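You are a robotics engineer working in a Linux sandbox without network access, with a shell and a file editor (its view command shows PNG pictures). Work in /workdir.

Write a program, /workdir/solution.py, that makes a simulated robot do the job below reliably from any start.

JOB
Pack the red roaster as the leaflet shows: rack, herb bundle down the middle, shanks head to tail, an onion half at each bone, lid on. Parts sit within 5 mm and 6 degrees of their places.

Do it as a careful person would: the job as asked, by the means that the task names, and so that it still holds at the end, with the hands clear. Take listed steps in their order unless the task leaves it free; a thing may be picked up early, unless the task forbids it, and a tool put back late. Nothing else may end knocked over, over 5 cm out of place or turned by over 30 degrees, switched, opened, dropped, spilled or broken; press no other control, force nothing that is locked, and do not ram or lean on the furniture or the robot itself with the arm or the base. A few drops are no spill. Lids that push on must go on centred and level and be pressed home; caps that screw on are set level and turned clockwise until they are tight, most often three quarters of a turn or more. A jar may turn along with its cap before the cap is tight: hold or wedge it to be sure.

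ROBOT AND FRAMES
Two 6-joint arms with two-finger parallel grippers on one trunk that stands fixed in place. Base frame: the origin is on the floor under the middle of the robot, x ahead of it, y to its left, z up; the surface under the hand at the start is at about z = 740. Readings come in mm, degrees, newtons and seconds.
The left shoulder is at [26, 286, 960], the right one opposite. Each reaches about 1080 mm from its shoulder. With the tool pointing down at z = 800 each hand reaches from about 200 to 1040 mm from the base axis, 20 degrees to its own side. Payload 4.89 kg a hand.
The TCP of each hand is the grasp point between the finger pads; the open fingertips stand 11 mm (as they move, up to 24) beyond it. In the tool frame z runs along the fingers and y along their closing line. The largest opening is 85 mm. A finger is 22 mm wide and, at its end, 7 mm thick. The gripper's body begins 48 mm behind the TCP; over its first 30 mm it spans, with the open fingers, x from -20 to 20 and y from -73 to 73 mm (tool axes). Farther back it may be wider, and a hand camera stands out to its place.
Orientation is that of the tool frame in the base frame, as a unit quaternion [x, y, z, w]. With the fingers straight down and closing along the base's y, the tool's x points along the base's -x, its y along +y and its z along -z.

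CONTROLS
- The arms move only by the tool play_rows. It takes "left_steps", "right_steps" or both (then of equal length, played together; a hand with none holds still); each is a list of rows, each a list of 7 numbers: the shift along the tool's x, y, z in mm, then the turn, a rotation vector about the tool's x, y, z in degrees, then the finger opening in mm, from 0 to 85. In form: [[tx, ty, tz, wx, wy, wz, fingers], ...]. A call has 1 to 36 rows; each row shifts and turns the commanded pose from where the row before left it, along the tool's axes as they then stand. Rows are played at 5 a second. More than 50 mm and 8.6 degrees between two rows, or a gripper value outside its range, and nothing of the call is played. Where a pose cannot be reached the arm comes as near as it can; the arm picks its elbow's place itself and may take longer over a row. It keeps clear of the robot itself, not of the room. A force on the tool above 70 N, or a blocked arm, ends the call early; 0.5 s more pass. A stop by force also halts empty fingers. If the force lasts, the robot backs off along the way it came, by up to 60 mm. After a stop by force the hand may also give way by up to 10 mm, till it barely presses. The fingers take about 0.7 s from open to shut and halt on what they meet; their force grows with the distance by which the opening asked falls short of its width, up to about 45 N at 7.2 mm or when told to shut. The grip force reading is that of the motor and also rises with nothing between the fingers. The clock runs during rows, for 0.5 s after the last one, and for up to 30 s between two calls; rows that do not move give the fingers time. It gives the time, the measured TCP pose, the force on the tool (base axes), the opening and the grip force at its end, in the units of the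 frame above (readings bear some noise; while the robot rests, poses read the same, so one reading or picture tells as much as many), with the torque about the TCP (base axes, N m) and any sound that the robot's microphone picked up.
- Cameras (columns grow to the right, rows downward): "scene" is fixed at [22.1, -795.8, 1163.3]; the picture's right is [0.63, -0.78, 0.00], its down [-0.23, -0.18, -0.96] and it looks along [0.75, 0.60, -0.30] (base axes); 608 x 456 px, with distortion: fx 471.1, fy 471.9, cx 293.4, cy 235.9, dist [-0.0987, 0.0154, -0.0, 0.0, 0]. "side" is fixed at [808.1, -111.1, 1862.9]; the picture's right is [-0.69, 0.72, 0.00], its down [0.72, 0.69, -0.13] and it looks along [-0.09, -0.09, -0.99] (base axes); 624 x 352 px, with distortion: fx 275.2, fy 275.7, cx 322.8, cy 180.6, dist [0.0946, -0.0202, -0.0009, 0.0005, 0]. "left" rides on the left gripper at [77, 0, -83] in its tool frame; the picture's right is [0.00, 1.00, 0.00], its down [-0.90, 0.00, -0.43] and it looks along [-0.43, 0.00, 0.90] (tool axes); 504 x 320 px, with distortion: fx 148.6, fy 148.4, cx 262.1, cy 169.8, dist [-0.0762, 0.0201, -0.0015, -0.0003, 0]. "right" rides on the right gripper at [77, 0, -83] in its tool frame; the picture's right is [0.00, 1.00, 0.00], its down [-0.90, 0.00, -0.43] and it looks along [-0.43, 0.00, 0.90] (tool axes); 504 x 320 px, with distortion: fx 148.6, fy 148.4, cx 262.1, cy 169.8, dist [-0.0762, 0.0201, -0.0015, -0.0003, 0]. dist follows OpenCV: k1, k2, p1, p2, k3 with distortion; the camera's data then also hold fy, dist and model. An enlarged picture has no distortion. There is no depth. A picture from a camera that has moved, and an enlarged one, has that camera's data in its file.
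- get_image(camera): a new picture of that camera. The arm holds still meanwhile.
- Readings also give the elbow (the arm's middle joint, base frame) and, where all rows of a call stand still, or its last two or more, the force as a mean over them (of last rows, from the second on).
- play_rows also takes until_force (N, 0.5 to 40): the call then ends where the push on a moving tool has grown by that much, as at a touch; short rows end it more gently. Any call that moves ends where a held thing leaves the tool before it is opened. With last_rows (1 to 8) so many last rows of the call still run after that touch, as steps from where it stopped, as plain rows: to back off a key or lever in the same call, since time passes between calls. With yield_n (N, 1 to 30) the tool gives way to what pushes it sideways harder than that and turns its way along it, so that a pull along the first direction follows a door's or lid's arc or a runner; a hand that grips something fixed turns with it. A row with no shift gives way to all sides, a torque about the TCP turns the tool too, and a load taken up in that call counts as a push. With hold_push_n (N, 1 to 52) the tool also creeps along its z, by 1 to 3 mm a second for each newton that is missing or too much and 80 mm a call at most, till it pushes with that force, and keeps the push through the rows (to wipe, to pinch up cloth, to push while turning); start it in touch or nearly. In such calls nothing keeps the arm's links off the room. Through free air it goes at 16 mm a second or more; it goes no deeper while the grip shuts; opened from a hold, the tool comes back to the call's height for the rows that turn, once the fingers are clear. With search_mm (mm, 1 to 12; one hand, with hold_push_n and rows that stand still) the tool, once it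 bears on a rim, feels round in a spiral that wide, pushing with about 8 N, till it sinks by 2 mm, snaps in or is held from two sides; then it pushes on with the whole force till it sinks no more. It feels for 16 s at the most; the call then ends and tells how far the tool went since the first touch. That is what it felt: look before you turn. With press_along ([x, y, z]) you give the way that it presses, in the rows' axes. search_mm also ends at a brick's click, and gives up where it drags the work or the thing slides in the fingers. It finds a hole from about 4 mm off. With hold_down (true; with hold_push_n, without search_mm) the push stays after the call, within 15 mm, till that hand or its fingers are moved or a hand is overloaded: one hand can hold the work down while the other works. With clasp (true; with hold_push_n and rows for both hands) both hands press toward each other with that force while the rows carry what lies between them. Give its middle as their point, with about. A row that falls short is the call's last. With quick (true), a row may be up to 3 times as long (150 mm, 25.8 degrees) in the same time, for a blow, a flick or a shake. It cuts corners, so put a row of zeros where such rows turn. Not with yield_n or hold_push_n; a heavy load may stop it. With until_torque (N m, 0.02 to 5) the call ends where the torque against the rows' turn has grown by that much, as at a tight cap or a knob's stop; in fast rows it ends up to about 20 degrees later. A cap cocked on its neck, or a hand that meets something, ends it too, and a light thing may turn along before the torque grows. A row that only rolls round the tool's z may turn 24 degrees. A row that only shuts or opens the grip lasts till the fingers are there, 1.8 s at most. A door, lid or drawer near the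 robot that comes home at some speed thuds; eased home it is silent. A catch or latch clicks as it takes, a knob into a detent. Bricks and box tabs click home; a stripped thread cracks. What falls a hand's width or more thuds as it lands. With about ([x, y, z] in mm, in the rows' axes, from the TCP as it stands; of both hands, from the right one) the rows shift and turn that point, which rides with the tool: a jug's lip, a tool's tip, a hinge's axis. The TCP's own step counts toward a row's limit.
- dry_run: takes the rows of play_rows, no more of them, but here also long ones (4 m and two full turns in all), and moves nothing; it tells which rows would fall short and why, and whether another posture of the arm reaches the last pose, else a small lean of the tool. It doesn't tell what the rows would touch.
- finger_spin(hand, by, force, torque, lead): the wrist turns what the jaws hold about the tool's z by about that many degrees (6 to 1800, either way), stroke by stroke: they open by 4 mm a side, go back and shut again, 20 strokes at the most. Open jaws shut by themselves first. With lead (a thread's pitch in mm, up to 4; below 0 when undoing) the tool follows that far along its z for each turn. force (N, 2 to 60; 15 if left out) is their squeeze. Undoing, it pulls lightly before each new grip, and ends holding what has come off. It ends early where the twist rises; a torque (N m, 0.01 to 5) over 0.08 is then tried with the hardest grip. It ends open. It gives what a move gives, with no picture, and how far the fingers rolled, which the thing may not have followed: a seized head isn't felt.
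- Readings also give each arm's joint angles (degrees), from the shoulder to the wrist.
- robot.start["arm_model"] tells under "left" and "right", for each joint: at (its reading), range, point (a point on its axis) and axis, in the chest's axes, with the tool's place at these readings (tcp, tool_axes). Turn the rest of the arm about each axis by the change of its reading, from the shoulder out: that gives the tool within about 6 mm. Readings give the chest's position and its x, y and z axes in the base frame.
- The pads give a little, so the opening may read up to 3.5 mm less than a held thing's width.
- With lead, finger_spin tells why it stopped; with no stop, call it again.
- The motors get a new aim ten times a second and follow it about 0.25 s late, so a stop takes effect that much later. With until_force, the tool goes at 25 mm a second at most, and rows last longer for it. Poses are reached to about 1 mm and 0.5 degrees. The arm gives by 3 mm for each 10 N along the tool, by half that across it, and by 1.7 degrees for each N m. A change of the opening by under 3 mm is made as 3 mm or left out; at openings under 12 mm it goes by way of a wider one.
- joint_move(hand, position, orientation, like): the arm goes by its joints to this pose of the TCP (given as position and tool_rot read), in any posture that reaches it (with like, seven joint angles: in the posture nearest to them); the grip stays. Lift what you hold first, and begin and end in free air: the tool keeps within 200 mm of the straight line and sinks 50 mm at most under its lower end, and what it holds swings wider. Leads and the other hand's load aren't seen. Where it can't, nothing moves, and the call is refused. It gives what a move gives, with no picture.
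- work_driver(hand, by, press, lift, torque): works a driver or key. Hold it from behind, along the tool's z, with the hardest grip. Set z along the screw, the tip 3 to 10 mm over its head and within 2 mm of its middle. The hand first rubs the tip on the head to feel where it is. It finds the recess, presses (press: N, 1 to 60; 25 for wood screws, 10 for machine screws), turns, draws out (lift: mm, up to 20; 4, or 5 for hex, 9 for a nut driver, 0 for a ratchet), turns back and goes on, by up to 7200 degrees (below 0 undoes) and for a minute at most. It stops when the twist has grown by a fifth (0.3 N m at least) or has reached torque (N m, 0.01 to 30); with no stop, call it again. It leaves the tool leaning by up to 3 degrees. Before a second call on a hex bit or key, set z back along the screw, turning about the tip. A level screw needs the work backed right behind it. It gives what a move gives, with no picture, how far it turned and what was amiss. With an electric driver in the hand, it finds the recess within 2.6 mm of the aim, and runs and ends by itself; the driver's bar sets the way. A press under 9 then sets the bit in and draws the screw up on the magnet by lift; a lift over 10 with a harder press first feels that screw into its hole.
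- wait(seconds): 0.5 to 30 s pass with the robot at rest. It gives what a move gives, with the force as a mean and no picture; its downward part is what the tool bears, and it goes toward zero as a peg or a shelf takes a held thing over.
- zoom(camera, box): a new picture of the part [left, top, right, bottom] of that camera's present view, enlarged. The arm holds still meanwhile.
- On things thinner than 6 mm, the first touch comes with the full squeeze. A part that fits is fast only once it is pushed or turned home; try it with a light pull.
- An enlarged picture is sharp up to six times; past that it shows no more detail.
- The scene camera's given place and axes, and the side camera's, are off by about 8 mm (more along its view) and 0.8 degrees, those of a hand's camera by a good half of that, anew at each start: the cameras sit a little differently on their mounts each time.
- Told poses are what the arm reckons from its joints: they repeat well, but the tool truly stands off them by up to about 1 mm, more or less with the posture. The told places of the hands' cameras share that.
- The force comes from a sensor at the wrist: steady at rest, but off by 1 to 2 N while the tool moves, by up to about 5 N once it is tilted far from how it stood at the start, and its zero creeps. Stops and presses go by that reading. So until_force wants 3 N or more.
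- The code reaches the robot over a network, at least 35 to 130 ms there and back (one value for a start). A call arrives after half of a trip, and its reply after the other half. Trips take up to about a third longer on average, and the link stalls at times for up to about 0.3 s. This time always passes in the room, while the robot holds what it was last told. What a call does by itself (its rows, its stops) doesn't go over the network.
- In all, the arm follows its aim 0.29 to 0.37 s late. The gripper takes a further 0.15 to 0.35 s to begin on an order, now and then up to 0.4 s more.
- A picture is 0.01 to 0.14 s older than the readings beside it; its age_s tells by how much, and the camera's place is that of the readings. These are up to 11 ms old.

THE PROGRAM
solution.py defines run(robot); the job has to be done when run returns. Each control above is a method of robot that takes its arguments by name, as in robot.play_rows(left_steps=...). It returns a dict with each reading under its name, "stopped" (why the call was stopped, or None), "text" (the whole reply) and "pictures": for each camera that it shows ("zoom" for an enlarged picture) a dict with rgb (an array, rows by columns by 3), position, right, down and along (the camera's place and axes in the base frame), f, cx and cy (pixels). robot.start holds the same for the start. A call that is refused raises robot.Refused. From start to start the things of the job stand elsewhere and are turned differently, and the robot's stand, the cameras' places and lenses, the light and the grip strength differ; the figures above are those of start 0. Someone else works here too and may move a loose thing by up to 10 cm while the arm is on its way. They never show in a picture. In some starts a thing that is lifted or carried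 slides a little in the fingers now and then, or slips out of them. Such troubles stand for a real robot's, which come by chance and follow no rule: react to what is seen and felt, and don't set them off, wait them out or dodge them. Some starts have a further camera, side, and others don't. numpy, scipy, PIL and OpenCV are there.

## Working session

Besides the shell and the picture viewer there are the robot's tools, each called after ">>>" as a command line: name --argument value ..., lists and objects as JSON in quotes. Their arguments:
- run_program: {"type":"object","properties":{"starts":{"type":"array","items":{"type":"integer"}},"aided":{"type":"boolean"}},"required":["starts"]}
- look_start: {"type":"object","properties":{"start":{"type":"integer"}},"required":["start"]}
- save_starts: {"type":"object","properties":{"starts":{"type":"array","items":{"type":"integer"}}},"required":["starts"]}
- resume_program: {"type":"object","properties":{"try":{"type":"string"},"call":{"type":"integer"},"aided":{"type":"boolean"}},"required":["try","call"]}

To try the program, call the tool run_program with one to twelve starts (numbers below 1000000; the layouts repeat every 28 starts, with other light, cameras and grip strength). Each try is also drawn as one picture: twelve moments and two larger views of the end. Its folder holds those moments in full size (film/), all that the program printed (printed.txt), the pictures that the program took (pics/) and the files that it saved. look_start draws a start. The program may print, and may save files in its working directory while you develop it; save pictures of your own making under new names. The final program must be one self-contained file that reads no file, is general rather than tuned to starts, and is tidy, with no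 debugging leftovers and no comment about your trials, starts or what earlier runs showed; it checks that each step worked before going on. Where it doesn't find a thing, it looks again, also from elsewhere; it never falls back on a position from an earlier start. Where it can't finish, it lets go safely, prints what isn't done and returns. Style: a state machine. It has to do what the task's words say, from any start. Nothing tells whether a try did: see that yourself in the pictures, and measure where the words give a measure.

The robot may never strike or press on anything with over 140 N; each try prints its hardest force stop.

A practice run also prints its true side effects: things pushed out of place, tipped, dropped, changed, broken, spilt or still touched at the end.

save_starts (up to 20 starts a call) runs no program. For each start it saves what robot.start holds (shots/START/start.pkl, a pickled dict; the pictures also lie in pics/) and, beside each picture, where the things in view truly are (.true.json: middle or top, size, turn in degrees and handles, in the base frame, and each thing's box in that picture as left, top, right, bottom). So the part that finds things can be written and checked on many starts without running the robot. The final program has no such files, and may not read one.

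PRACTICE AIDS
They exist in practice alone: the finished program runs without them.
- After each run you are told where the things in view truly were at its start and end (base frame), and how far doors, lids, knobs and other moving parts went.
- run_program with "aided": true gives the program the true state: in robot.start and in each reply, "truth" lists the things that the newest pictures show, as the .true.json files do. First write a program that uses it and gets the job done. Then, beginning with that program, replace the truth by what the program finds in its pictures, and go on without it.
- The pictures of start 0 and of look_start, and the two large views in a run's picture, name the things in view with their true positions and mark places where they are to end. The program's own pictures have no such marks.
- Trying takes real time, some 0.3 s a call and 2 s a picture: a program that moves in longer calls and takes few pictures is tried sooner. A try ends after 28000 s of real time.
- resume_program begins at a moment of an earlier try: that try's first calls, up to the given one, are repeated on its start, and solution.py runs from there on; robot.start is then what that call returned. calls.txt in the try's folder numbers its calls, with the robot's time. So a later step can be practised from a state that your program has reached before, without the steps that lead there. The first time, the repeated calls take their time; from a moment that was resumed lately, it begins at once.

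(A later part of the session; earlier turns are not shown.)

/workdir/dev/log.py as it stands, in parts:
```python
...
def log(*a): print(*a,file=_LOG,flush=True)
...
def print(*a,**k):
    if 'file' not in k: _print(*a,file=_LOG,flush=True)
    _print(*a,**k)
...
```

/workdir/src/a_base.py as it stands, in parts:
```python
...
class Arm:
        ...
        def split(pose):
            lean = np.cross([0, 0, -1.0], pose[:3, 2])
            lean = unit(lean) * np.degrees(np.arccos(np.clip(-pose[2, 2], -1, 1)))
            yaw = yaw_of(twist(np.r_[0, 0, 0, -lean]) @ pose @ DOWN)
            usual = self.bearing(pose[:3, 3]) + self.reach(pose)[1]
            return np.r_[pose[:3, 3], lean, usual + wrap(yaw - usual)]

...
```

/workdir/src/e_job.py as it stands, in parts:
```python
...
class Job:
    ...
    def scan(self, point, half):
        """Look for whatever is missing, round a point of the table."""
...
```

```bash
cd /workdir; grep -v '^    #' runs/015_start0/log.txt | cut -c1-230 | head -230
```

```text
FIND_RACK t=0 call 0 pic 0  left
CALIBRATE t=4 call 3 pic 1  right
   calib 5 miss 0.40 (749.7,-125.3,750.4 y-5.4 p-0.0 r0.0)  ERR(-0.3,-0.3,1.2 y-0.4 t0)
   calib 5 miss 0.21 (751.0,-125.9,750.0 y-5.0 p-0.0 r0.0)  ERR(1.0,-0.9,0.8 y-0.0 t0)
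   mount right [-1.27, 2.42, 3.18, 0.26, 0.58, 0.32]
   mount left [-4.63, 0.56, 8.72, -0.05, 0.15, -0.55]
TAKE_STOCK t=38 call 24 pic 11  left
   scan [771.  64.] 240 right 17s ['shank ERR(-1.0,-0.1,2.0 y0.3 t0)', 'shank ERR(-1.2,-0.4,2.7 y1.1 t0)', 'onion half ERR(-0.6,-0.1,0.6 y0.0 t26)', 'onion half ERR(-1.0,0.2,-0.2 y0.0 t0)', 'herb bundle ERR(2.7,2.7,-5.0 y-1.3 t0)'
   scan [ 751. -426.] 240 right 17s ['roaster ERR(0.1,0.3,0.0 y-0.3 t0)', 'lid ERR(-1.7,0.5,-1.3 y0.2 t0)']
   stock rack (751.0,-125.9,750.0 y-5.0 p-0.0 r0.0)
   stock shank (722.0,22.9,780.0 y-0.7 p1.9 r2.0)
   stock shank (722.8,100.6,780.7 y0.1 p3.1 r2.0)
   stock onion half (833.4,145.9,763.6 y0.1 p-0.5 r-23.5)
   stock onion half (838.0,13.2,765.8 y-0.0 p-2.1 r1.2)
   stock herb bundle (972.7,124.7,756.0 y88.7 p1.0 r-0.0)
   stock roaster (752.1,-323.7,740.0 y1.7 p-0.0 r0.0)
   stock lid (751.3,-537.5,738.7 y1.2 p0.4 r1.8)
INSPECT t=60 call 33 pic 15  right
   roaster (752.3,-323.3,740.0 y1.8 p-0.0 r0.0)  ERR(0.3,0.7,0.0 y-0.2 t0) filled []
CHOOSE t=66 call 37 pic 17  right
MEASURE t=66 call 37 pic 17 rack right
   refit rack True level (749.6,-124.4,749.2 y-5.5 p0.0 r0.0)  ERR(-0.4,0.6,0.0 y-0.5 t0) share 0.95 free (749.8,-124.4,749.4 y-5.5 p0.7 r0.5) flat 0.96
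MAKE_PLAN t=69 call 41 pic 19 rack right
   plan hold (-79.0,-0.0,40.4 y180.0 p-0.0 r0.0) w4.0 goal (752.3,-323.3,753.2 y-178.2 p0.0 r-0.0) margins 8 8 room 12.0/12.0
GRASP t=69 call 41 pic 19 rack right
   fit1 rack pic 19 share 1.00 delta [-0.8  1.1  0.8 -0.  -0.   0. ]  ERR(0.3,-0.6,0.8 y-0.5 t0) guess  ERR(-0.4,0.6,0.0 y-0.5 t0)
CARRY t=83 call 46 pic 20 rack right
   fit1 rack pic 20 share 0.96 delta [-1.1  0.6  1.2 -0.  -0.1 -0.1]  ERR(0.2,-1.0,2.7 y-0.7 t0) guess  ERR(-0.9,-0.4,1.5 y-0.5 t0)
SET_DOWN t=87 call 49 pic 21 rack right
   rests 1.1 over; off [-0.   0.1 -1.1  0.1  0.2 -0. ]  ERR(0.2,-0.3,1.4 y-0.2 t0)
   let go at (752.2,-323.3,754.6 y-178.2 p-0.2 r0.1)  ERR(0.2,-0.3,1.4 y-0.2 t0)
INSPECT t=106 call 56 pic 21 rack right
   refit rack True level (751.1,-322.0,753.2 y-178.1 p-0.0 r-0.0)  ERR(-0.9,1.0,0.0 y-0.1 t0) share 1.00 free (751.2,-322.0,753.8 y-178.1 p-0.4 r-0.6) flat 1.00
   roaster (751.7,-323.7,740.0 y1.8 p-0.0 r0.0)  ERR(-0.3,0.3,0.0 y-0.2 t0) filled ['rack']
   in: rack (-0.5,1.7,13.2 y-179.9 p-0.0 r0.0) TRUE (0.0,1.0,13.2 y0.0 p-0.0 r0.0) t0
CHOOSE t=109 call 60 pic 23 rack right
MEASURE t=109 call 60 pic 23 herb bundle right
   refit herb bundle True level (971.2,121.7,761.0 y90.2 p-0.0 r0.0)  ERR(1.2,-0.3,-0.0 y0.2 t0) share 0.92 free (971.6,121.7,760.2 y90.6 p-0.9 r-0.0) flat 0.92
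MAKE_PLAN t=120 call 65 pic 25 herb bundle left
   plan hold (-0.0,-5.3,21.2 y-0.0 p-0.0 r14.0) w19.5 goal (682.1,-125.9,749.0 y0.0 p-0.0 r0.0) margins 4 4 room 12.0/12.0
GRASP t=120 call 65 pic 25 herb bundle left
   fit1 herb bundle pic 25 share 0.96 delta [ 0.3 -0.3  0.1  0.   0.  -0.1]  ERR(0.9,-0.6,0.1 y0.1 t0) guess  ERR(1.2,-0.3,-0.0 y0.2 t0)
CARRY t=142 call 73 pic 26 herb bundle left
   fit1 herb bundle pic 26 share 0.93 delta [ 1.8 -0.2 -2.3  0.  -1.  -0.3]  ERR(2.6,-0.1,-2.8 y-0.2 t0) guess  ERR(0.8,0.0,-0.5 y0.1 t0)
SET_DOWN t=148 call 76 pic 27 herb bundle left
   rests -0.0 over; off [-0.1  0.1  0.  -0.4  0.1  0. ]  ERR(0.2,-0.7,0.0 y0.0 t1)
   let go at (682.2,-125.7,749.0 y0.0 p0.1 r0.4)  ERR(0.2,-0.7,0.0 y0.0 t0)
CHOOSE t=168 call 83 pic 27 herb bundle left
MEASURE t=168 call 83 pic 27 herb bundle left
   refit herb bundle True NOTLEVEL (682.2,-124.7,749.9 y-0.0 p0.2 r-0.0)  ERR(0.2,0.3,0.9 y-0.0 t0) share 0.88 free (682.2,-124.7,749.9 y-0.0 p0.2 r-0.0)
MAKE_PLAN t=177 call 88 pic 29 herb bundle right
   plan hold (-0.0,0.0,19.3 y0.0 p-0.0 r0.0) w19.5 goal (682.1,-125.9,749.0 y0.0 p-0.0 r0.0) margins 8 8 room 12.0/12.0
GRASP t=177 call 88 pic 29 herb bundle right
   fit1 herb bundle pic 29 share 0.94 delta [ 0.3 -1.2  0.2 -0.   0.   0.1]  ERR(0.5,-0.8,1.1 y0.0 t0) guess  ERR(0.2,0.3,0.9 y-0.0 t0)
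CARRY t=200 call 98 pic 30 herb bundle right
   fit1 herb bundle pic 30 share 0.93 delta [ 1.7 -0.8 -2.7  0.  -2.5 -0.1]  ERR(2.5,-1.0,-2.2 y-0.1 t2) guess  ERR(0.8,-0.2,0.5 y0.0 t2)
SET_DOWN t=203 call 101 pic 31 herb bundle right
   rests -0.4 over; off [0.5 0.  0.4 0.5 0.3 0.1]  ERR(1.5,-1.1,-2.3 y-0.1 t3)
   let go at (681.5,-126.1,748.7 y-0.1 p0.3 r-0.5)  ERR(2.5,-1.1,-0.3 y-0.1 t0)
CHOOSE t=223 call 108 pic 31 herb bundle right
MEASURE t=223 call 108 pic 31 herb bundle right
   refit herb bundle True level (680.0,-124.2,749.0 y-0.5 p0.0 r-0.0)  ERR(1.0,0.8,0.0 y-0.5 t0) share 0.79 free (680.0,-124.1,749.4 y-0.4 p0.2 r-0.5) flat 0.79
MAKE_PLAN t=226 call 112 pic 33 herb bundle right
   plan hold (-0.0,0.0,19.3 y0.0 p-0.0 r0.0) w19.5 goal (751.7,-323.7,762.2 y1.8 p-0.0 r0.0) margins 8 8 room 12.0/12.0
GRASP t=226 call 112 pic 33 herb bundle right
   fit1 herb bundle pic 33 share 0.95 delta [ 0.2 -1.1  0.4  0.  -0.   0.1]  ERR(1.1,-0.2,0.4 y-0.3 t0) guess  ERR(1.0,0.8,0.0 y-0.5 t0)
CARRY t=246 call 120 pic 34 herb bundle right
   fit1 herb bundle pic 34 share 0.83 delta [ 1.  -1.  -1.9  0.  -0.8  0.1]  ERR(1.5,-0.5,-2.1 y-0.5 t2) guess  ERR(0.4,0.4,-0.2 y-0.5 t2)
   fit1 roaster pic 35 share 1.00 delta [ 0.1 -0.8  0.   0.   0.  -0.2]  ERR(-0.2,-0.5,0.0 y-0.4 t0) guess  ERR(-0.3,0.3,0.0 y-0.2 t0)
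SET_DOWN t=251 call 124 pic 36 herb bundle right
   rests -0.3 over; off [ 0.1  0.1  0.3 -0.1 -0.5  0.1]  ERR(0.8,-0.4,-0.1 y-0.5 t2)
   let go at (751.8,-324.4,761.9 y1.5 p-0.5 r0.1)  ERR(0.8,-0.4,-0.1 y-0.5 t0)
INSPECT t=270 call 131 pic 36 herb bundle right
   refit herb bundle True level (751.1,-323.6,762.2 y1.4 p0.0 r0.0)  ERR(0.1,0.4,0.2 y-0.6 t0) share 0.99 free (751.5,-323.5,760.6 y1.5 p1.0 r0.1) flat 0.98
   roaster (751.8,-323.6,740.0 y1.8 p-0.0 r0.0)  ERR(-0.2,0.4,0.0 y-0.2 t0) filled ['rack', 'herb bundle']
   in: rack (-0.5,1.7,13.2 y-179.9 p-0.0 r0.0) TRUE (0.0,1.0,13.2 y0.0 p-0.0 r0.0) t0
   in: herb bundle (-0.6,0.1,22.2 y-0.4 p0.0 r-0.0) TRUE (-1.0,0.0,22.0 y0.0 p-0.0 r0.0) t0
CHOOSE t=273 call 135 pic 38 herb bundle right
MEASURE t=273 call 135 pic 38 shank right
   refit shank True NOTLEVEL (722.4,23.4,780.4 y-1.0 p0.7 r4.0)  ERR(-0.6,0.4,2.4 y-0.0 t0) share 0.96 free (722.4,23.4,780.4 y-1.0 p0.7 r4.0)
MAKE_PLAN t=277 call 139 pic 40 shank right
   plan hold (-22.0,2.0,8.8 y0.0 p-0.0 r-4.0) w53.4 goal (682.1,-125.9,766.0 y0.0 p-0.0 r0.0) margins 4 8 room 7.6/12.0
GRASP t=277 call 139 pic 40 shank right
   fit1 shank pic 40 share 0.92 delta [ 1.1 -2.1 -0.6 -0.   0.1  0.5]  ERR(0.4,-1.6,1.6 y0.5 t0) guess  ERR(-0.6,0.4,2.4 y-0.0 t0)
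CARRY t=301 call 149 pic 41 shank right
   fit1 shank pic 41 share 0.98 delta [ 2.4 -1.1 -1.4 -0.1 -2.  -0.8]  ERR(0.8,-1.8,1.2 y0.4 t4) guess  ERR(-1.6,-0.6,2.7 y1.2 t4)
SET_DOWN t=305 call 152 pic 42 shank right
   rests 1.1 over; off [ 1.  -0.1 -1.1  0.1 -0.1  0.1]  ERR(1.2,-2.0,1.1 y0.9 t4)
   let go at (681.2,-126.0,767.1 y-0.1 p-0.1 r-0.1)  ERR(1.2,-0.0,1.1 y-0.1 t0)
CHOOSE t=324 call 159 pic 42 shank right
MEASURE t=324 call 159 pic 42 shank right
   refit shank True level (679.3,-126.5,766.0 y-0.5 p0.0 r0.0)  ERR(-0.7,-0.5,0.0 y-0.5 t0) share 0.97 free (679.3,-126.5,767.0 y-0.7 p0.7 r2.0) flat 0.95
MAKE_PLAN t=327 call 163 pic 44 shank right
   plan hold (15.0,-3.5,15.9 y-0.0 p-0.0 r14.0) w38.1 goal (722.5,-283.5,779.2 y1.8 p-0.0 r0.0) margins 8 2 room 12.0/2.2
GRASP t=327 call 163 pic 44 shank right
   fit1 shank pic 44 share 1.00 delta [ 0.3 -0.8  0.5 -0.   0.   0.3]  ERR(-0.4,-1.3,0.5 y-0.2 t0) guess  ERR(-0.7,-0.5,0.0 y-0.5 t0)
CARRY t=347 call 172 pic 45 shank right
   fit1 shank pic 45 share 0.91 delta [-0.2 -0.4 -0.1 -0.1 -1.9 -0.6]  ERR(-0.3,-0.8,-0.2 y-0.6 t0) guess  ERR(-0.0,-0.4,-0.1 y-0.0 t0)
   fit1 roaster pic 46 share 1.00 delta [ 0.6 -1.7  0.  -0.  -0.  -0.3]  ERR(0.5,-1.2,0.0 y-0.5 t0) guess  ERR(-0.2,0.4,0.0 y-0.2 t0)
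SET_DOWN t=351 call 176 pic 47 shank right
   rests -0.5 over; off [ 0.1 -0.6  0.4 -0.2  0.1 -0.1]  ERR(0.3,-0.5,-0.3 y0.6 t1)
   let go at (723.3,-285.5,778.7 y1.6 p0.0 r0.3)  ERR(0.3,-0.5,-0.3 y0.6 t0)
INSPECT t=369 call 183 pic 47 shank right
   refit herb bundle True level (751.3,-323.6,762.2 y1.5 p0.0 r-0.0)  ERR(0.3,0.4,0.2 y-0.5 t0) share 0.99 free (751.5,-323.6,762.4 y1.5 p1.7 r0.0) flat 0.99
   refit shank True level (722.9,-284.7,779.2 y1.8 p-0.0 r0.0)  ERR(-0.1,0.3,0.2 y0.8 t0) share 0.75 free (722.8,-284.6,779.6 y1.8 p-0.3 r-3.0) flat 0.75
   roaster (752.0,-323.9,740.0 y1.6 p-0.0 r0.0)  ERR(-0.0,0.1,0.0 y-0.4 t0) filled ['rack', 'herb bundle', 'left shank']
   in: rack (-0.5,1.7,13.2 y-179.9 p-0.0 r0.0) TRUE (0.0,1.0,13.2 y0.0 p-0.0 r0.0) t0
   in: herb bundle (-0.7,0.4,22.2 y-0.2 p0.0 r-0.0) TRUE (-1.0,0.0,22.0 y0.0 p-0.0 r0.0) t0
   in: shank (-27.9,40.1,39.2 y0.2 p0.0 r-0.0) TRUE (-27.6,40.0,39.0 y-1.0 p-0.0 r0.0) t0
CHOOSE t=373 call 187 pic 49 shank right
MEASURE t=373 call 187 pic 49 shank right
   refit shank True NOTLEVEL (723.6,100.9,780.3 y-1.1 p1.0 r3.0)  ERR(-0.4,-0.1,2.3 y-0.1 t0) share 0.95 free (723.6,100.9,780.3 y-1.1 p1.0 r3.0)
MAKE_PLAN t=379 call 191 pic 51 shank right
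   plan hold (-22.0,1.8,8.8 y0.0 p-0.0 r-3.0) w53.4 goal (682.1,-125.9,766.0 y0.0 p-0.0 r0.0) margins 8 8 room 12.0/12.0
GRASP t=379 call 191 pic 51 shank right
   fit1 shank pic 51 share 0.94 delta [ 0.9 -1.6 -0.5 -0.   0.   0.6]  ERR(0.4,-1.6,1.8 y0.6 t0) guess  ERR(-0.4,-0.1,2.3 y-0.1 t0)
CARRY t=402 call 201 pic 52 shank right
   fit1 shank pic 52 share 0.99 delta [ 2.3 -0.8 -2.1 -0.1 -2.9 -0.4]  ERR(1.1,-2.0,0.1 y0.2 t3) guess  ERR(-1.2,-1.2,2.1 y0.7 t3)
SET_DOWN t=406 call 204 pic 53 shank right
   rests 0.4 over; off [ 0.3 -0.7 -0.4  0.2  0.4  0.3]  ERR(0.8,-1.8,0.3 y0.7 t4)
   let go at (681.8,-126.8,766.3 y-0.3 p0.4 r-0.2)  ERR(2.8,0.2,0.3 y0.7 t0)
CHOOSE t=426 call 211 pic 53 shank right
MEASURE t=426 call 211 pic 53 shank right
   refit shank True NOTLEVEL (679.2,-127.3,767.8 y-0.9 p0.9 r2.0)  ERR(0.2,-0.3,1.8 y0.1 t0) share 0.96 free (679.2,-127.3,767.8 y-0.9 p0.9 r2.0)
MAKE_PLAN t=429 call 215 pic 55 shank right
   plan hold (-22.0,1.6,8.8 y0.0 p-0.0 r-2.0) w53.4 goal (682.1,-125.9,766.0 y0.0 p-0.0 r0.0) margins 8 8 room 12.0/12.0
GRASP t=429 call 215 pic 55 shank right
   fit1 shank pic 55 share 0.92 delta [ 0.6 -1.1 -0.3 -0.  -0.   0.7]  ERR(0.8,-1.4,1.4 y0.7 t0) guess  ERR(0.2,-0.3,1.8 y0.1 t0)
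CARRY t=451 call 225 pic 56 shank right
   fit1 shank pic 56 share 0.96 delta [ 1.4 -0.9 -1.2 -0.  -3.   0.4]  ERR(1.6,-1.9,0.5 y0.2 t3) guess  ERR(0.2,-1.1,1.6 y-0.2 t3)
SET_DOWN t=455 call 228 pic 57 shank right
   rests 2.5 over; off [-0.5  0.  -2.5 -0.   0.1 -0.3]  ERR(-0.4,-1.7,2.4 y0.3 t2)
   let go at (682.6,-125.7,768.4 y0.3 p0.1 r0.0)  ERR(0.6,-0.7,2.4 y0.3 t0)
CHOOSE t=474 call 235 pic 57 shank right
MEASURE t=474 call 235 pic 57 shank right
   refit shank True NOTLEVEL (681.7,-125.4,769.1 y-0.1 p0.8 r-2.0)  ERR(-0.3,-0.4,3.1 y-0.1 t0) share 0.96 free (681.7,-125.4,769.1 y-0.1 p0.8 r-2.0)
MAKE_PLAN t=478 call 239 pic 59 shank right
   plan hold (-22.0,0.7,8.8 y-0.0 p-0.0 r2.0) w53.4 goal (682.1,-125.9,766.0 y0.0 p-0.0 r0.0) margins 8 8 room 12.0/12.0
GRASP t=478 call 239 pic 59 shank right
   fit1 shank pic 59 share 0.94 delta [ 0.6 -1.4 -0.8 -0.   0.1  0.7]  ERR(0.3,-1.8,2.4 y0.6 t0) guess  ERR(-0.3,-0.4,3.1 y-0.1 t0)
CARRY t=500 call 249 pic 60 shank right
   fit1 shank pic 60 share 0.96 delta [ 2.  -1.2 -2.9 -0.1 -2.5 -0.6]  ERR(0.7,-2.1,0.2 y0.0 t2) guess  ERR(-1.3,-0.9,3.1 y0.7 t2)
SET_DOWN t=504 call 252 pic 61 shank right
   rests 0.1 over; off [ 0.8  0.  -0.1  0.2  0.3  0. ]  ERR(1.2,-2.0,-0.0 y-0.0 t2)
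   let go at (681.2,-126.0,766.0 y-0.0 p0.3 r-0.2)  ERR(2.2,-3.0,-0.0 y1.0 t0)
CHOOSE t=523 call 259 pic 61 shank right
MEASURE t=523 call 259 pic 61 shank right
   refit shank True NOTLEVEL (678.8,-123.4,768.9 y-0.8 p0.8 r-2.0)  ERR(-0.2,-0.4,2.9 y0.2 t0) share 0.96 free (678.8,-123.4,768.9 y-0.8 p0.8 r-2.0)
MAKE_PLAN t=528 call 263 pic 63 shank right
   plan hold (-22.0,0.7,8.8 y-0.0 p-0.0 r2.0) w53.4 goal (682.1,-125.9,766.0 y0.0 p-0.0 r0.0) margins 8 8 room 12.0/12.0
GRASP t=528 call 263 pic 63 shank right
   fit1 shank pic 63 share 0.92 delta [ 0.6 -1.  -0.7 -0.   0.1  0.6]  ERR(0.4,-1.4,2.3 y0.8 t0) guess  ERR(-0.2,-0.4,2.9 y0.2 t0)
CARRY t=548 call 271 pic 64 shank right
   fit1 shank pic 64 share 0.97 delta [ 1.3 -0.5 -2.2 -0.  -2.5  0.6]  ERR(0.6,-2.1,0.6 y0.7 t3) guess  ERR(-0.7,-1.7,2.8 y0.1 t3)
SET_DOWN t=552 call 274 pic 65 shank right
   rests 3.5 over; off [-0.4  0.1 -3.5  0.2  0.3 -0.1]  ERR(-0.5,-1.0,2.4 y0.1 t2)
   let go at (682.5,-126.0,769.4 y0.1 p0.3 r-0.2)  ERR(-0.5,-3.0,3.4 y-0.9 t0)
CHOOSE t=571 call 281 pic 65 shank right
MEASURE t=571 call 281 pic 65 shank right
   refit shank True NOTLEVEL (682.6,-123.6,768.9 y0.5 p0.9 r1.8)  ERR(-0.4,-0.6,2.9 y-0.5 t0) share 0.96 free (682.6,-123.6,768.9 y0.5 p0.9 r1.8)
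MAKE_PLAN t=575 call 285 pic 67 shank right
   plan hold (-22.0,1.5,8.8 y0.0 p-0.0 r-1.8) w53.4 goal (682.1,-125.9,766.0 y0.0 p-0.0 r0.0) margins 8 8 room 12.0/12.0
GRASP t=575 call 285 pic 67 shank right
   fit1 shank pic 67 share 0.94 delta [ 0.5 -1.3 -0.7 -0.   0.1  0.6]  ERR(0.1,-1.9,2.2 y0.1 t0) guess  ERR(-0.4,-0.6,2.9 y-0.5 t0)
CARRY t=595 call 293 pic 68 shank right
   fit1 shank pic 68 share 0.99 delta [ 2.1 -0.9 -2.6 -0.1 -2.3  0. ]  ERR(1.5,-1.9,0.4 y0.4 t2) guess  ERR(-0.7,-1.0,3.0 y0.3 t2)
SET_DOWN t=598 call 296 pic 69 shank right
   rests 0.3 over; off [-0.2 -0.2 -0.3  0.2 -0.   0.1]  ERR(1.4,-2.2,0.3 y-0.1 t2)
   let go at (682.4,-126.2,766.3 y-0.1 p-0.0 r-0.2)  ERR(2.4,-1.2,0.3 y0.9 t0)
CHOOSE t=618 call 303 pic 69 shank right
MEASURE t=618 call 303 pic 69 shank right
   refit shank True NOTLEVEL (680.0,-125.5,768.4 y-0.9 p0.8 r1.8)  ERR(0.0,-0.5,2.4 y0.1 t0) share 0.95 free (680.0,-125.5,768.4 y-0.9 p0.8 r1.8)
MAKE_PLAN t=621 call 307 pic 71 shank right
   plan hold (-22.0,1.5,8.8 y0.0 p-0.0 r-1.8) w53.4 goal (682.1,-125.9,766.0 y0.0 p-0.0 r0.0) margins 8 8 room 12.0/12.0
GRASP t=621 call 307 pic 71 shank right
   fit1 shank pic 71 share 0.91 delta [ 0.8 -1.  -0.6 -0.   0.   0.6]  ERR(0.8,-1.5,1.8 y0.7 t0) guess  ERR(0.0,-0.5,2.4 y0.1 t0)
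CARRY t=644 call 317 pic 72 shank right
   fit1 shank pic 72 share 0.97 delta [ 2.  -1.  -2.1 -0.1 -2.2 -0.5]  ERR(1.5,-1.5,0.6 y1.2 t3) guess  ERR(-0.5,-0.5,2.7 y1.7 t3)
SET_DOWN t=648 call 320 pic 73 shank right
   rests 0.4 over; off [-0.2  0.  -0.4 -0.  -0.1 -0.1]  ERR(1.3,-1.8,0.4 y1.1 t3)
   let go at (682.3,-125.8,766.4 y0.1 p-0.1 r0.0)  ERR(2.3,-0.8,0.4 y1.1 t0)
CHOOSE t=667 call 327 pic 73 shank right
MEASURE t=667 call 327 pic 73 shank right
   refit shank True NOTLEVEL (680.0,-126.2,768.5 y-1.4 p0.8 r2.0)  ERR(0.0,-1.2,2.5 y-0.4 t0) share 0.96 free (680.0,-126.2,768.5 y-1.4 p0.8 r2.0)
MAKE_PLAN t=671 call 331 pic 75 shank right
   plan hold (-22.0,1.6,8.8 y0.0 p-0.0 r-2.0) w53.4 goal (682.1,-125.9,766.0 y0.0 p-0.0 r0.0) margins 8 8 room 12.0/12.0
GRASP t=671 call 331 pic 75 shank right
   fit1 shank pic 75 share 0.92 delta [ 0.7 -0.7 -0.6 -0.   0.1  0.7]  ERR(0.6,-1.9,1.8 y0.3 t0) guess  ERR(0.0,-1.2,2.5 y-0.4 t0)
CARRY t=695 call 341 pic 76 shank right
   fit1 shank pic 76 share 0.96 delta [ 1.9 -0.8 -2.4 -0.  -2.7  0.1]  ERR(1.1,-2.3,0.4 y0.1 t2) guess  ERR(-0.8,-1.5,2.8 y0.0 t2)
SET_DOWN t=698 call 344 pic 77 shank right
   rests -0.0 over; off [ 0.3  0.   0.  -0.5  0.1 -0.1]  ERR(0.8,-1.8,-0.1 y0.0 t2)
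   let go at (681.8,-125.8,765.9 y0.0 p0.1 r0.5)  ERR(1.8,-1.8,-0.1 y0.0 t0)
CHOOSE t=718 call 351 pic 77 shank right
MEASURE t=718 call 351 pic 77 shank right
   refit shank True level (679.9,-124.7,766.0 y-0.1 p0.0 r0.0)  ERR(-0.1,-0.7,0.0 y-0.1 t0) share 0.96 free (679.9,-124.6,767.1 y-0.3 p1.1 r2.0) flat 0.94
MAKE_PLAN t=721 call 355 pic 79 shank right
   plan hold (-22.0,1.1,8.8 y0.0 p-0.0 r-0.0) w53.4 goal (682.1,-125.9,766.0 y0.0 p-0.0 r0.0) margins 8 8 room 12.0/12.0
GRASP t=721 call 355 pic 79 shank right
   fit1 shank pic 79 share 0.96 delta [ 1.1 -1.1 -0.  -0.  -0.1  0.2]  ERR(1.0,-1.7,-0.0 y0.1 t0) guess  ERR(-0.1,-0.7,0.0 y-0.1 t0)
CARRY t=744 call 365 pic 80 shank right
   fit1 shank pic 80 share 0.96 delta [ 2.3 -0.9  0.1 -0.1 -2.6 -0.9]  ERR(1.7,-1.8,-0.0 y0.1 t1) guess  ERR(-0.6,-0.9,-0.1 y1.0 t1)
SET_DOWN t=747 call 368 pic 81 shank right
   rests -0.1 over; off [ 0.8 -0.4  0.1 -0.  -0.5  0. ]  ERR(-1.6,-0.3,0.1 y1.0 t0)
   let go at (681.4,-126.3,766.1 y0.0 p-0.5 r0.0)  ERR(-1.6,-0.3,0.1 y1.0 t0)
CHOOSE t=767 call 375 pic 81 shank right
MEASURE t=767 call 375 pic 81 shank right
   refit shank True NOTLEVEL (682.2,-125.9,768.1 y-1.7 p0.9 r-2.0)  ERR(-0.8,0.1,2.1 y-0.7 t0) share 0.97 free (682.2,-125.9,768.1 y-1.7 p0.9 r-2.0)
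MAKE_PLAN t=770 call 379 pic 83 shank right
   plan hold (-22.0,0.7,8.8 y-0.0 p-0.0 r2.0) w53.4 goal (682.1,-125.9,766.0 y0.0 p-0.0 r0.0) margins 8 8 room 12.0/12.0
GRASP t=770 call 379 pic 83 shank right
   fit1 shank pic 83 share 0.95 delta [ 0.8 -1.1 -0.4 -0.  -0.   0.6]  ERR(0.0,-1.0,1.7 y-0.0 t0) guess  ERR(-0.8,0.1,2.1 y-0.7 t0)
CARRY t=794 call 389 pic 84 shank right
   fit1 shank pic 84 share 0.95 delta [ 2.3 -0.9 -2.  -0.1 -3.4 -0.4]  ERR(1.8,-1.6,-0.7 y0.3 t2) guess  ERR(-0.5,-0.6,1.3 y0.7 t2)
SET_DOWN t=797 call 392 pic 85 shank right
   rests 0.0 over; off [-0.4  0.1 -0.  -0.2 -0.1  0.2]  ERR(1.5,-1.9,0.0 y0.8 t3)
   let go at (682.5,-125.9,766.0 y-0.2 p-0.1 r0.2)  ERR(2.5,-2.9,0.0 y0.8 t0)
CHOOSE t=816 call 399 pic 85 shank right
MEASURE t=816 call 399 pic 85 shank right
   refit shank True NOTLEVEL (679.4,-123.3,769.2 y-1.2 p0.8 r-1.8)  ERR(-0.6,-0.3,3.2 y-0.2 t0) share 0.95 free (679.4,-123.3,769.2 y-1.2 p0.8 r-1.8)
MAKE_PLAN t=821 call 403 pic 87 shank right
   plan hold (-22.0,0.7,8.8 y-0.0 p-0.0 r1.8) w53.4 goal (682.1,-125.9,766.0 y0.0 p-0.0 r0.0) margins 8 8 room 12.0/12.0
GRASP t=821 call 403 pic 87 shank right
   fit1 shank pic 87 share 0.92 delta [ 0.6 -1.3 -0.8 -0.   0.1  0.7]  ERR(-0.0,-1.6,2.5 y0.5 t0) guess  ERR(-0.6,-0.3,3.2 y-0.2 t0)
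CARRY t=845 call 413 pic 88 shank right
   fit1 shank pic 88 share 0.96 delta [ 1.5 -0.9 -3.3 -0.1 -2.9 -0.2]  ERR(0.9,-2.2,-0.4 y-0.1 t1) guess  ERR(-0.6,-1.3,2.9 y0.1 t1)
SET_DOWN t=848 call 416 pic 89 shank right
   rests -0.5 over; off [ 0.2  1.   0.6  0.1  0.3 -0.4]  ERR(0.8,-1.8,-0.6 y0.4 t2)
   let go at (681.8,-124.8,765.4 y0.4 p0.3 r-0.1)  ERR(1.8,-1.8,-0.6 y0.4 t0)
CHOOSE t=868 call 423 pic 89 shank right
```

View /workdir/runs/015_start0/film.png

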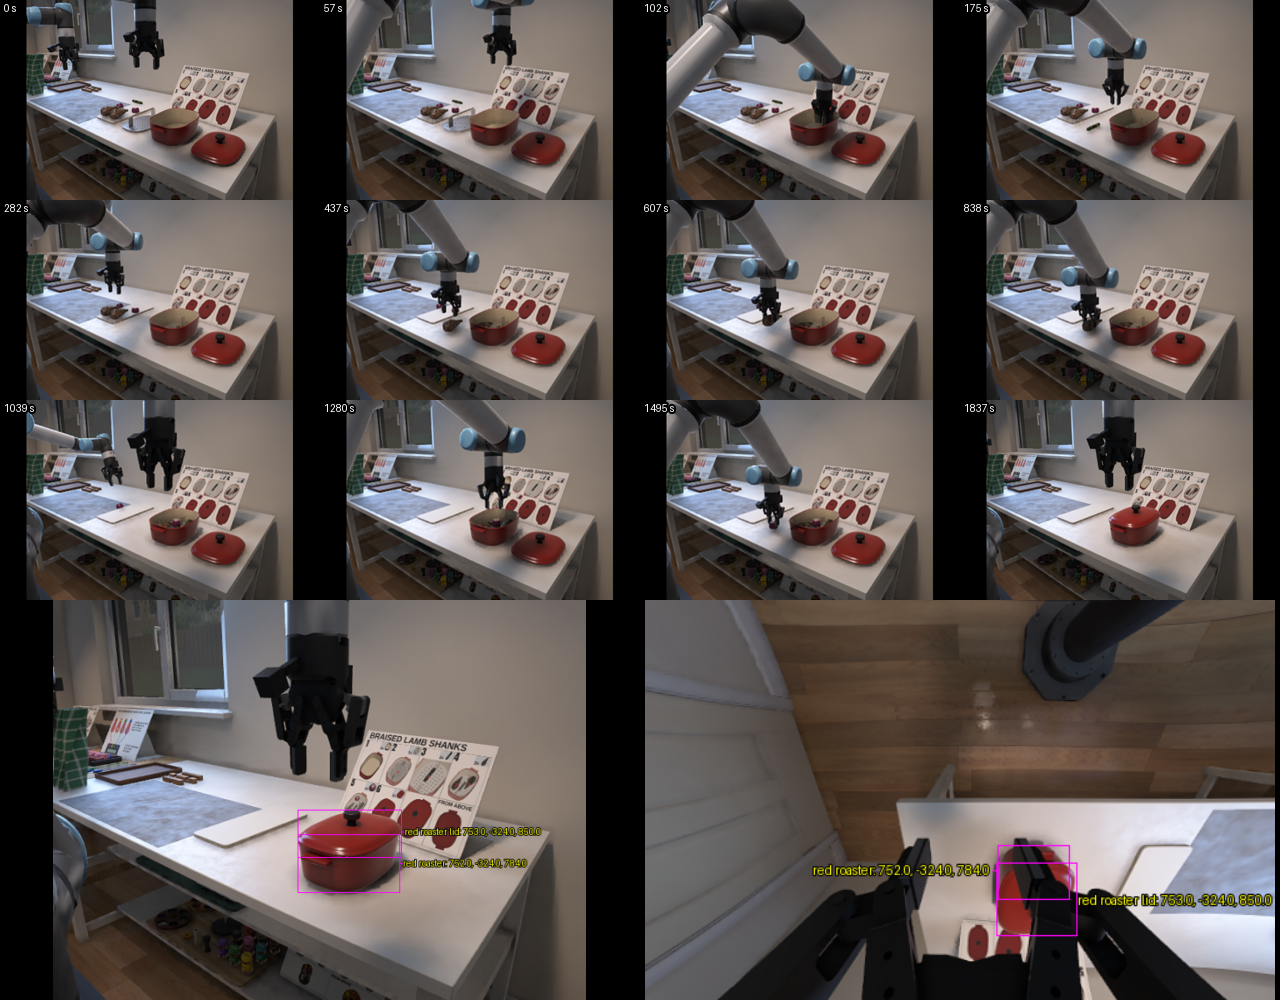

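```bash
cd /workdir && cat > dev/sum.py <<'E'
import sys,re
# one line per transfer
for d in sys.argv[1:]:
    print('==',d);o=''
    err=lambda l:(re.findall(r'ERR\(([^)]*)\)',l) or [''])[0]
    st=''
    for l in open(d+'/log.txt'):
        l=l.rstrip();w=l.split()
        if not w: continue
        if w[0].isupper() and w[0]!='SOUND' and not l.startswith(' '): st=w[0]
        if l.startswith('MEASURE'):
            if o: print(o)
            o='c%s p%s %s'%(w[3],w[5],w[6])
        elif l.startswith('GRASP'): o+=' '+w[-1][0].upper()
        elif w[0]=='refit' and st=='MEASURE': o+=' m[%s%s %s]'%('' if 'True' in l else 'LOST ','~' if 'NOTL' in l else '',err(l))
        elif w[0]=='refit' and ('NOTL' in l or 'False' in l): o+=' !%s%s[%s]'%(w[1],'~' if 'True' in l else 'LOST',err(l))
        elif w[0]=='plan': o+=' room '+w[-1]
        elif w[0]=='fit1' and w[1]!='roaster': o+=' %s%s'%(st[0].lower(),l.split('share ')[1][:4])
        elif w[0]=='rests': o+=' h'+w[1]
        elif w[0]=='in:': last=l;ins.append(l)
        elif w[0]=='roaster': ins=[];filled=l.count("'")//2;o+=' =%d'%filled
        elif l.startswith('END'):
            print(o);o='';print(l)
        elif w[0]=='SOUND' or not l.startswith(' ') and not w[0].isupper(): o+='\n    '+l[:170]+'\n   '
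        elif w[0]=='scan' and o: o+=' scan(%s)'%l.split('[',2)[2][:90]
    if o: print(o)
E
python3 dev/sum.py runs/015_start0 | tail -28; grep -n "refit onion\|in: onion\|refit lid" runs/015_start0/log.txt | cut -c1-200
```

```text
c303 p69 shank m[~ 0.0,-0.5,2.4 y0.1 t0] room 12.0/12.0 R g0.91 c0.97 h0.4
c327 p73 shank m[~ 0.0,-1.2,2.5 y-0.4 t0] room 12.0/12.0 R g0.92 c0.96 h-0.0
c351 p77 shank m[ -0.1,-0.7,0.0 y-0.1 t0] room 12.0/12.0 R g0.96 c0.96 h-0.1
c375 p81 shank m[~ -0.8,0.1,2.1 y-0.7 t0] room 12.0/12.0 R g0.95 c0.95 h0.0
c399 p85 shank m[~ -0.6,-0.3,3.2 y-0.2 t0] room 12.0/12.0 R g0.92 c0.96 h-0.5
c423 p89 shank m[~ -0.5,-0.1,2.1 y-0.3 t0] room 12.0/12.0 R g0.93 c0.96 h-0.7
c444 p93 shank m[ 1.0,-1.2,0.0 y-0.1 t0] room 12.0/2.5 R g0.89 c0.74 h-1.8 =4
c472 p100 onion m[ 0.0,0.3,0.0 y0.0 t0] room 12.0/1.5 R g0.78 c0.84 h-0.1 =5
c499 p107 onion m[~ 1.6,-1.0,-0.4 y0.0 t25] room 12.0/12.0 L g1.00 c0.79 h-0.6
c522 p111 onion m[~ -0.0,1.0,1.5 y0.0 t0] room 12.0/12.0 R g0.82 c0.83 h1.8
c545 p115 onion m[~ 0.2,0.3,2.0 y0.0 t0] room 12.0/12.0 R g0.82 c0.84 h2.0
c567 p119 onion m[~ -0.7,0.9,1.6 y0.0 t0] room 12.0/12.0 R g0.81 c0.86 h2.0
c589 p123 onion m[ 0.2,0.4,0.0 y0.0 t0] room 12.0/1.7 R g1.00 c0.58 h-2.7 !onion~[-0.6,1.2,1.7 y0.0 t0] =5
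c615 p130 onion room 1.1/12.0 R g0.97 c0.76 h2.0 =5
c636 p134 onion m[~ -0.5,0.8,2.2 y0.0 t0] room 12.0/12.0 R g0.82 c0.84 h2.5
c658 p138 onion m[~ -0.3,0.4,1.5 y0.0 t0] room 12.0/12.0 R g1.00 c0.82 h1.5
c680 p142 onion m[~ -0.2,0.6,1.4 y0.0 t0] room 12.0/12.0 R g0.82 c0.84 h1.4
c702 p146 onion m[~ 0.6,2.1,-0.5 y0.0 t0] room 12.0/12.0 R g0.88 c0.82 h0.7
c724 p150 onion m[~ 0.2,0.4,1.6 y0.0 t0] room 12.0/12.0 R g0.82 c0.82 h1.8
c746 p154 onion m[ 0.3,0.3,0.0 y0.0 t0] room 12.0/1.7 R g1.00 c0.69 h-2.6 !onion~[-0.5,1.1,1.2 y0.0 t0] =5
c772 p161 onion room 1.1/12.0 R g0.97 c0.79 h1.4 =5
c793 p165 onion m[~ -0.5,1.3,2.3 y0.0 t0] room 12.0/12.0 R g0.82 c0.79 h2.2
c815 p169 onion m[~ -0.4,-0.1,1.7 y0.0 t0] room 12.0/12.0 R g0.82 c0.85 h2.1
c837 p173 onion m[ 0.8,0.3,0.0 y0.0 t0] room 12.0/1.7 R g0.79 c0.86 h-0.2 =6
c863 p180 lid m[ -1.1,0.5,0.0 y0.5 t0] room 12.0/12.0 R g0.98 h0.1 =7
    The roaster is packed.
   
END t=1837 real 3088 setbacks 0 transfers 36 pics 186
464:   refit onion half True level (839.0,13.3,766.0 y0.6 p0.0 r0.0)  ERR(0.0,0.3,0.0 y0.0 t0) share 0.77 free (838.8,13.0,768.2 y0.0 p0.5 r0.6) flat 0.73
489:   refit onion half True level (822.0,-284.5,767.2 y46.6 p-0.0 r-0.0)  ERR(-0.0,-0.5,0.2 y0.0 t0) share 0.75 free (821.8,-284.6,767.2 y51.6 p-0.9 r-0.7) flat 0.76
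495:   in: onion half (71.1,37.5,27.2 y44.8 p0.0 r0.0) TRUE (71.4,37.5,27.0 y-155.0 p-0.0 r0.0) t0
498:   refit onion half True NOTLEVEL (835.6,145.0,762.6 y-0.1 p0.4 r-26.1)  ERR(1.6,-1.0,-0.4 y0.0 t25) share 0.88 free (835.6,145.0,762.6 y-0.1 p0.4 r-26.1)
520:   refit onion half True NOTLEVEL (682.0,-125.0,755.5 y-180.0 p-0.8 r-0.1)  ERR(-0.0,1.0,1.5 y0.0 t0) share 0.85 free (682.0,-125.0,755.5 y-180.0 p-0.8 r-0.1)
542:   refit onion half True NOTLEVEL (682.2,-125.7,756.0 y0.0 p0.9 r0.1)  ERR(0.2,0.3,2.0 y0.0 t0) share 0.84 free (682.2,-125.7,756.0 y0.0 p0.9 r0.1)
564:   refit onion half True NOTLEVEL (681.3,-125.1,755.6 y0.0 p0.9 r0.4)  ERR(-0.7,0.9,1.6 y0.0 t0) share 0.85 free (681.3,-125.1,755.6 y0.0 p0.9 r0.4)
586:   refit onion half True level (683.2,-125.6,754.0 y-4.7 p0.0 r-0.0)  ERR(0.2,0.4,0.0 y0.0 t0) share 0.85 free (683.1,-125.5,755.7 y0.0 p0.8 r0.2) flat 0.78
610:   refit onion half True level (821.7,-283.7,767.2 y43.7 p-0.0 r-0.0)  ERR(-0.3,0.3,0.2 y0.0 t0) share 0.75 free (821.3,-283.8,768.4 y46.6 p-1.2 r-0.7) flat 0.74
611:   refit onion half True NOTLEVEL (681.4,-364.8,768.7 y-128.1 p0.6 r-0.7)  ERR(-0.6,1.2,1.7 y0.0 t0) share 0.88 free (681.4,-364.8,768.7 y-128.1 p0.6 r-0.7)
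617:   in: onion half (71.0,37.7,27.2 y41.9 p0.0 r0.0) TRUE (71.4,37.5,27.0 y-155.0 p-0.0 r0.0) t0
618:   in: onion half (-71.7,-38.9,28.7 y-129.9 p0.6 r-0.7) TRUE (-71.4,-39.5,27.0 y-93.0 p-0.0 r0.0) t0
643:   refit onion half True level (821.6,-284.6,767.2 y-11.2 p-0.0 r0.0)  ERR(-0.4,-0.6,0.2 y0.0 t0) share 0.77 free (821.0,-284.9,769.2 y-0.0 p-1.2 r0.4) flat 0.73
649:   in: onion half (70.8,37.8,27.2 y-12.9 p0.0 r-0.0) TRUE (71.4,37.5,27.0 y-155.0 p-0.0 r0.0) t0
652:   refit onion half True NOTLEVEL (681.5,-124.2,756.2 y0.0 p0.9 r0.7)  ERR(-0.5,0.8,2.2 y0.0 t0) share 0.86 free (681.5,-124.2,756.2 y0.0 p0.9 r0.7)
674:   refit onion half True NOTLEVEL (681.7,-125.6,755.5 y-0.0 p0.8 r-0.1)  ERR(-0.3,0.4,1.5 y0.0 t0) share 0.83 free (681.7,-125.6,755.5 y-0.0 p0.8 r-0.1)
696:   refit onion half True NOTLEVEL (681.8,-125.4,755.4 y179.9 p-0.9 r-0.4)  ERR(-0.2,0.6,1.4 y0.0 t0) share 0.86 free (681.8,-125.4,755.4 y179.9 p-0.9 r-0.4)
718:   refit onion half True NOTLEVEL (682.6,-123.9,753.5 y0.3 p1.4 r2.1)  ERR(0.6,2.1,-0.5 y0.0 t0) share 0.73 free (682.6,-123.9,753.5 y0.3 p1.4 r2.1)
740:   refit onion half True NOTLEVEL (681.2,-125.6,755.6 y0.0 p0.9 r0.3)  ERR(0.2,0.4,1.6 y0.0 t0) share 0.85 free (681.2,-125.6,755.6 y0.0 p0.9 r0.3)
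762:   refit onion half True level (682.3,-124.7,754.0 y-1.2 p0.0 r-0.0)  ERR(0.3,0.3,0.0 y0.0 t0) share 0.79 free (682.3,-123.9,754.0 y0.0 p1.1 r1.7) flat 0.77
786:   refit onion half True level (821.9,-283.9,767.2 y-1.8 p-0.0 r0.0)  ERR(-0.1,0.1,0.2 y0.0 t0) share 0.75 free (821.5,-284.0,768.0 y-0.0 p-1.0 r0.5) flat 0.76
787:   refit onion half True NOTLEVEL (681.5,-364.9,768.2 y-128.2 p0.5 r-0.8)  ERR(-0.5,1.1,1.2 y0.0 t0) share 0.87 free (681.5,-364.9,768.2 y-128.2 p0.5 r-0.8)
793:   in: onion half (71.0,37.7,27.2 y-3.6 p0.0 r-0.0) TRUE (71.4,37.5,27.0 y-155.0 p-0.0 r0.0) t0
794:   in: onion half (-71.8,-39.0,28.2 y-130.0 p0.5 r-0.8) TRUE (-71.4,-39.5,27.0 y-162.0 p-0.0 r0.0) t0
819:   refit onion half True level (821.7,-284.6,767.2 y-13.9 p-0.0 r0.0)  ERR(-0.3,-0.6,0.2 y0.0 t0) share 0.78 free (820.9,-284.9,770.0 y-2.0 p-1.3 r0.4) flat 0.73
825:   in: onion half (70.5,38.0,27.2 y-15.5 p0.0 r-0.0) TRUE (71.4,37.5,27.0 y-155.0 p-0.0 r0.0) t0
828:   refit onion half True NOTLEVEL (680.5,-124.7,756.3 y-179.7 p-0.9 r-0.3)  ERR(-0.5,1.3,2.3 y0.0 t0) share 0.85 free (680.5,-124.7,756.3 y-179.7 p-0.9 r-0.3)
850:   refit onion half True NOTLEVEL (682.6,-126.1,755.7 y-29.9 p0.9 r-0.3)  ERR(-0.4,-0.1,1.7 y0.0 t0) share 0.83 free (682.6,-126.1,755.7 y-29.9 p0.9 r-0.3)
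872:   refit onion half True level (682.8,-125.7,754.0 y-2.8 p0.0 r-0.0)  ERR(0.8,0.3,0.0 y0.0 t0) share 0.84 free (682.9,-125.7,754.7 y-0.2 p0.9 r-0.2) flat 0.79
896:   refit onion half True level (821.5,-283.9,767.2 y-3.0 p-0.0 r0.0)  ERR(-0.5,0.1,0.2 y0.0 t0) share 0.77 free (820.7,-284.2,770.0 y-0.0 p-1.2 r0.7) flat 0.72
897:   refit onion half True level (680.7,-361.8,767.2 y8.6 p0.0 r0.0)  ERR(-0.3,0.2,0.2 y0.0 t0) share 0.89 free (680.8,-361.6,769.2 y-0.0 p0.8 r-0.3) flat 0.90
903:   in: onion half (70.7,38.2,27.2 y-4.6 p0.0 r-0.0) TRUE (71.4,37.5,27.0 y-155.0 p-0.0 r0.0) t0
904:   in: onion half (-72.3,-35.8,27.2 y7.0 p0.0 r-0.0) TRUE (-72.3,-35.5,27.0 y-51.0 p-0.0 r0.0) t0
907:   refit lid True level (751.9,-537.5,740.0 y1.5 p-0.0 r0.0)  ERR(-1.1,0.5,0.0 y0.5 t0) share 0.94 free (752.0,-537.9,740.7 y1.3 p0.1 r1.1) flat 0.88
923:   refit lid True level (751.4,-324.2,820.0 y1.8 p0.0 r0.0)  ERR(-1.6,-0.2,0.0 y0.8 t0) share 0.77 free (751.9,-324.9,820.6 y1.2 p0.2 r1.1) flat 0.71
929:   in: onion half (70.7,38.2,27.2 y-4.6 p0.0 r-0.0) TRUE (71.4,37.5,27.0 y-155.0 p-0.0 r0.0) t0
930:   in: onion half (-72.3,-35.8,27.2 y7.0 p0.0 r-0.0) TRUE (-72.3,-35.5,27.0 y-51.0 p-0.0 r0.0) t0
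```

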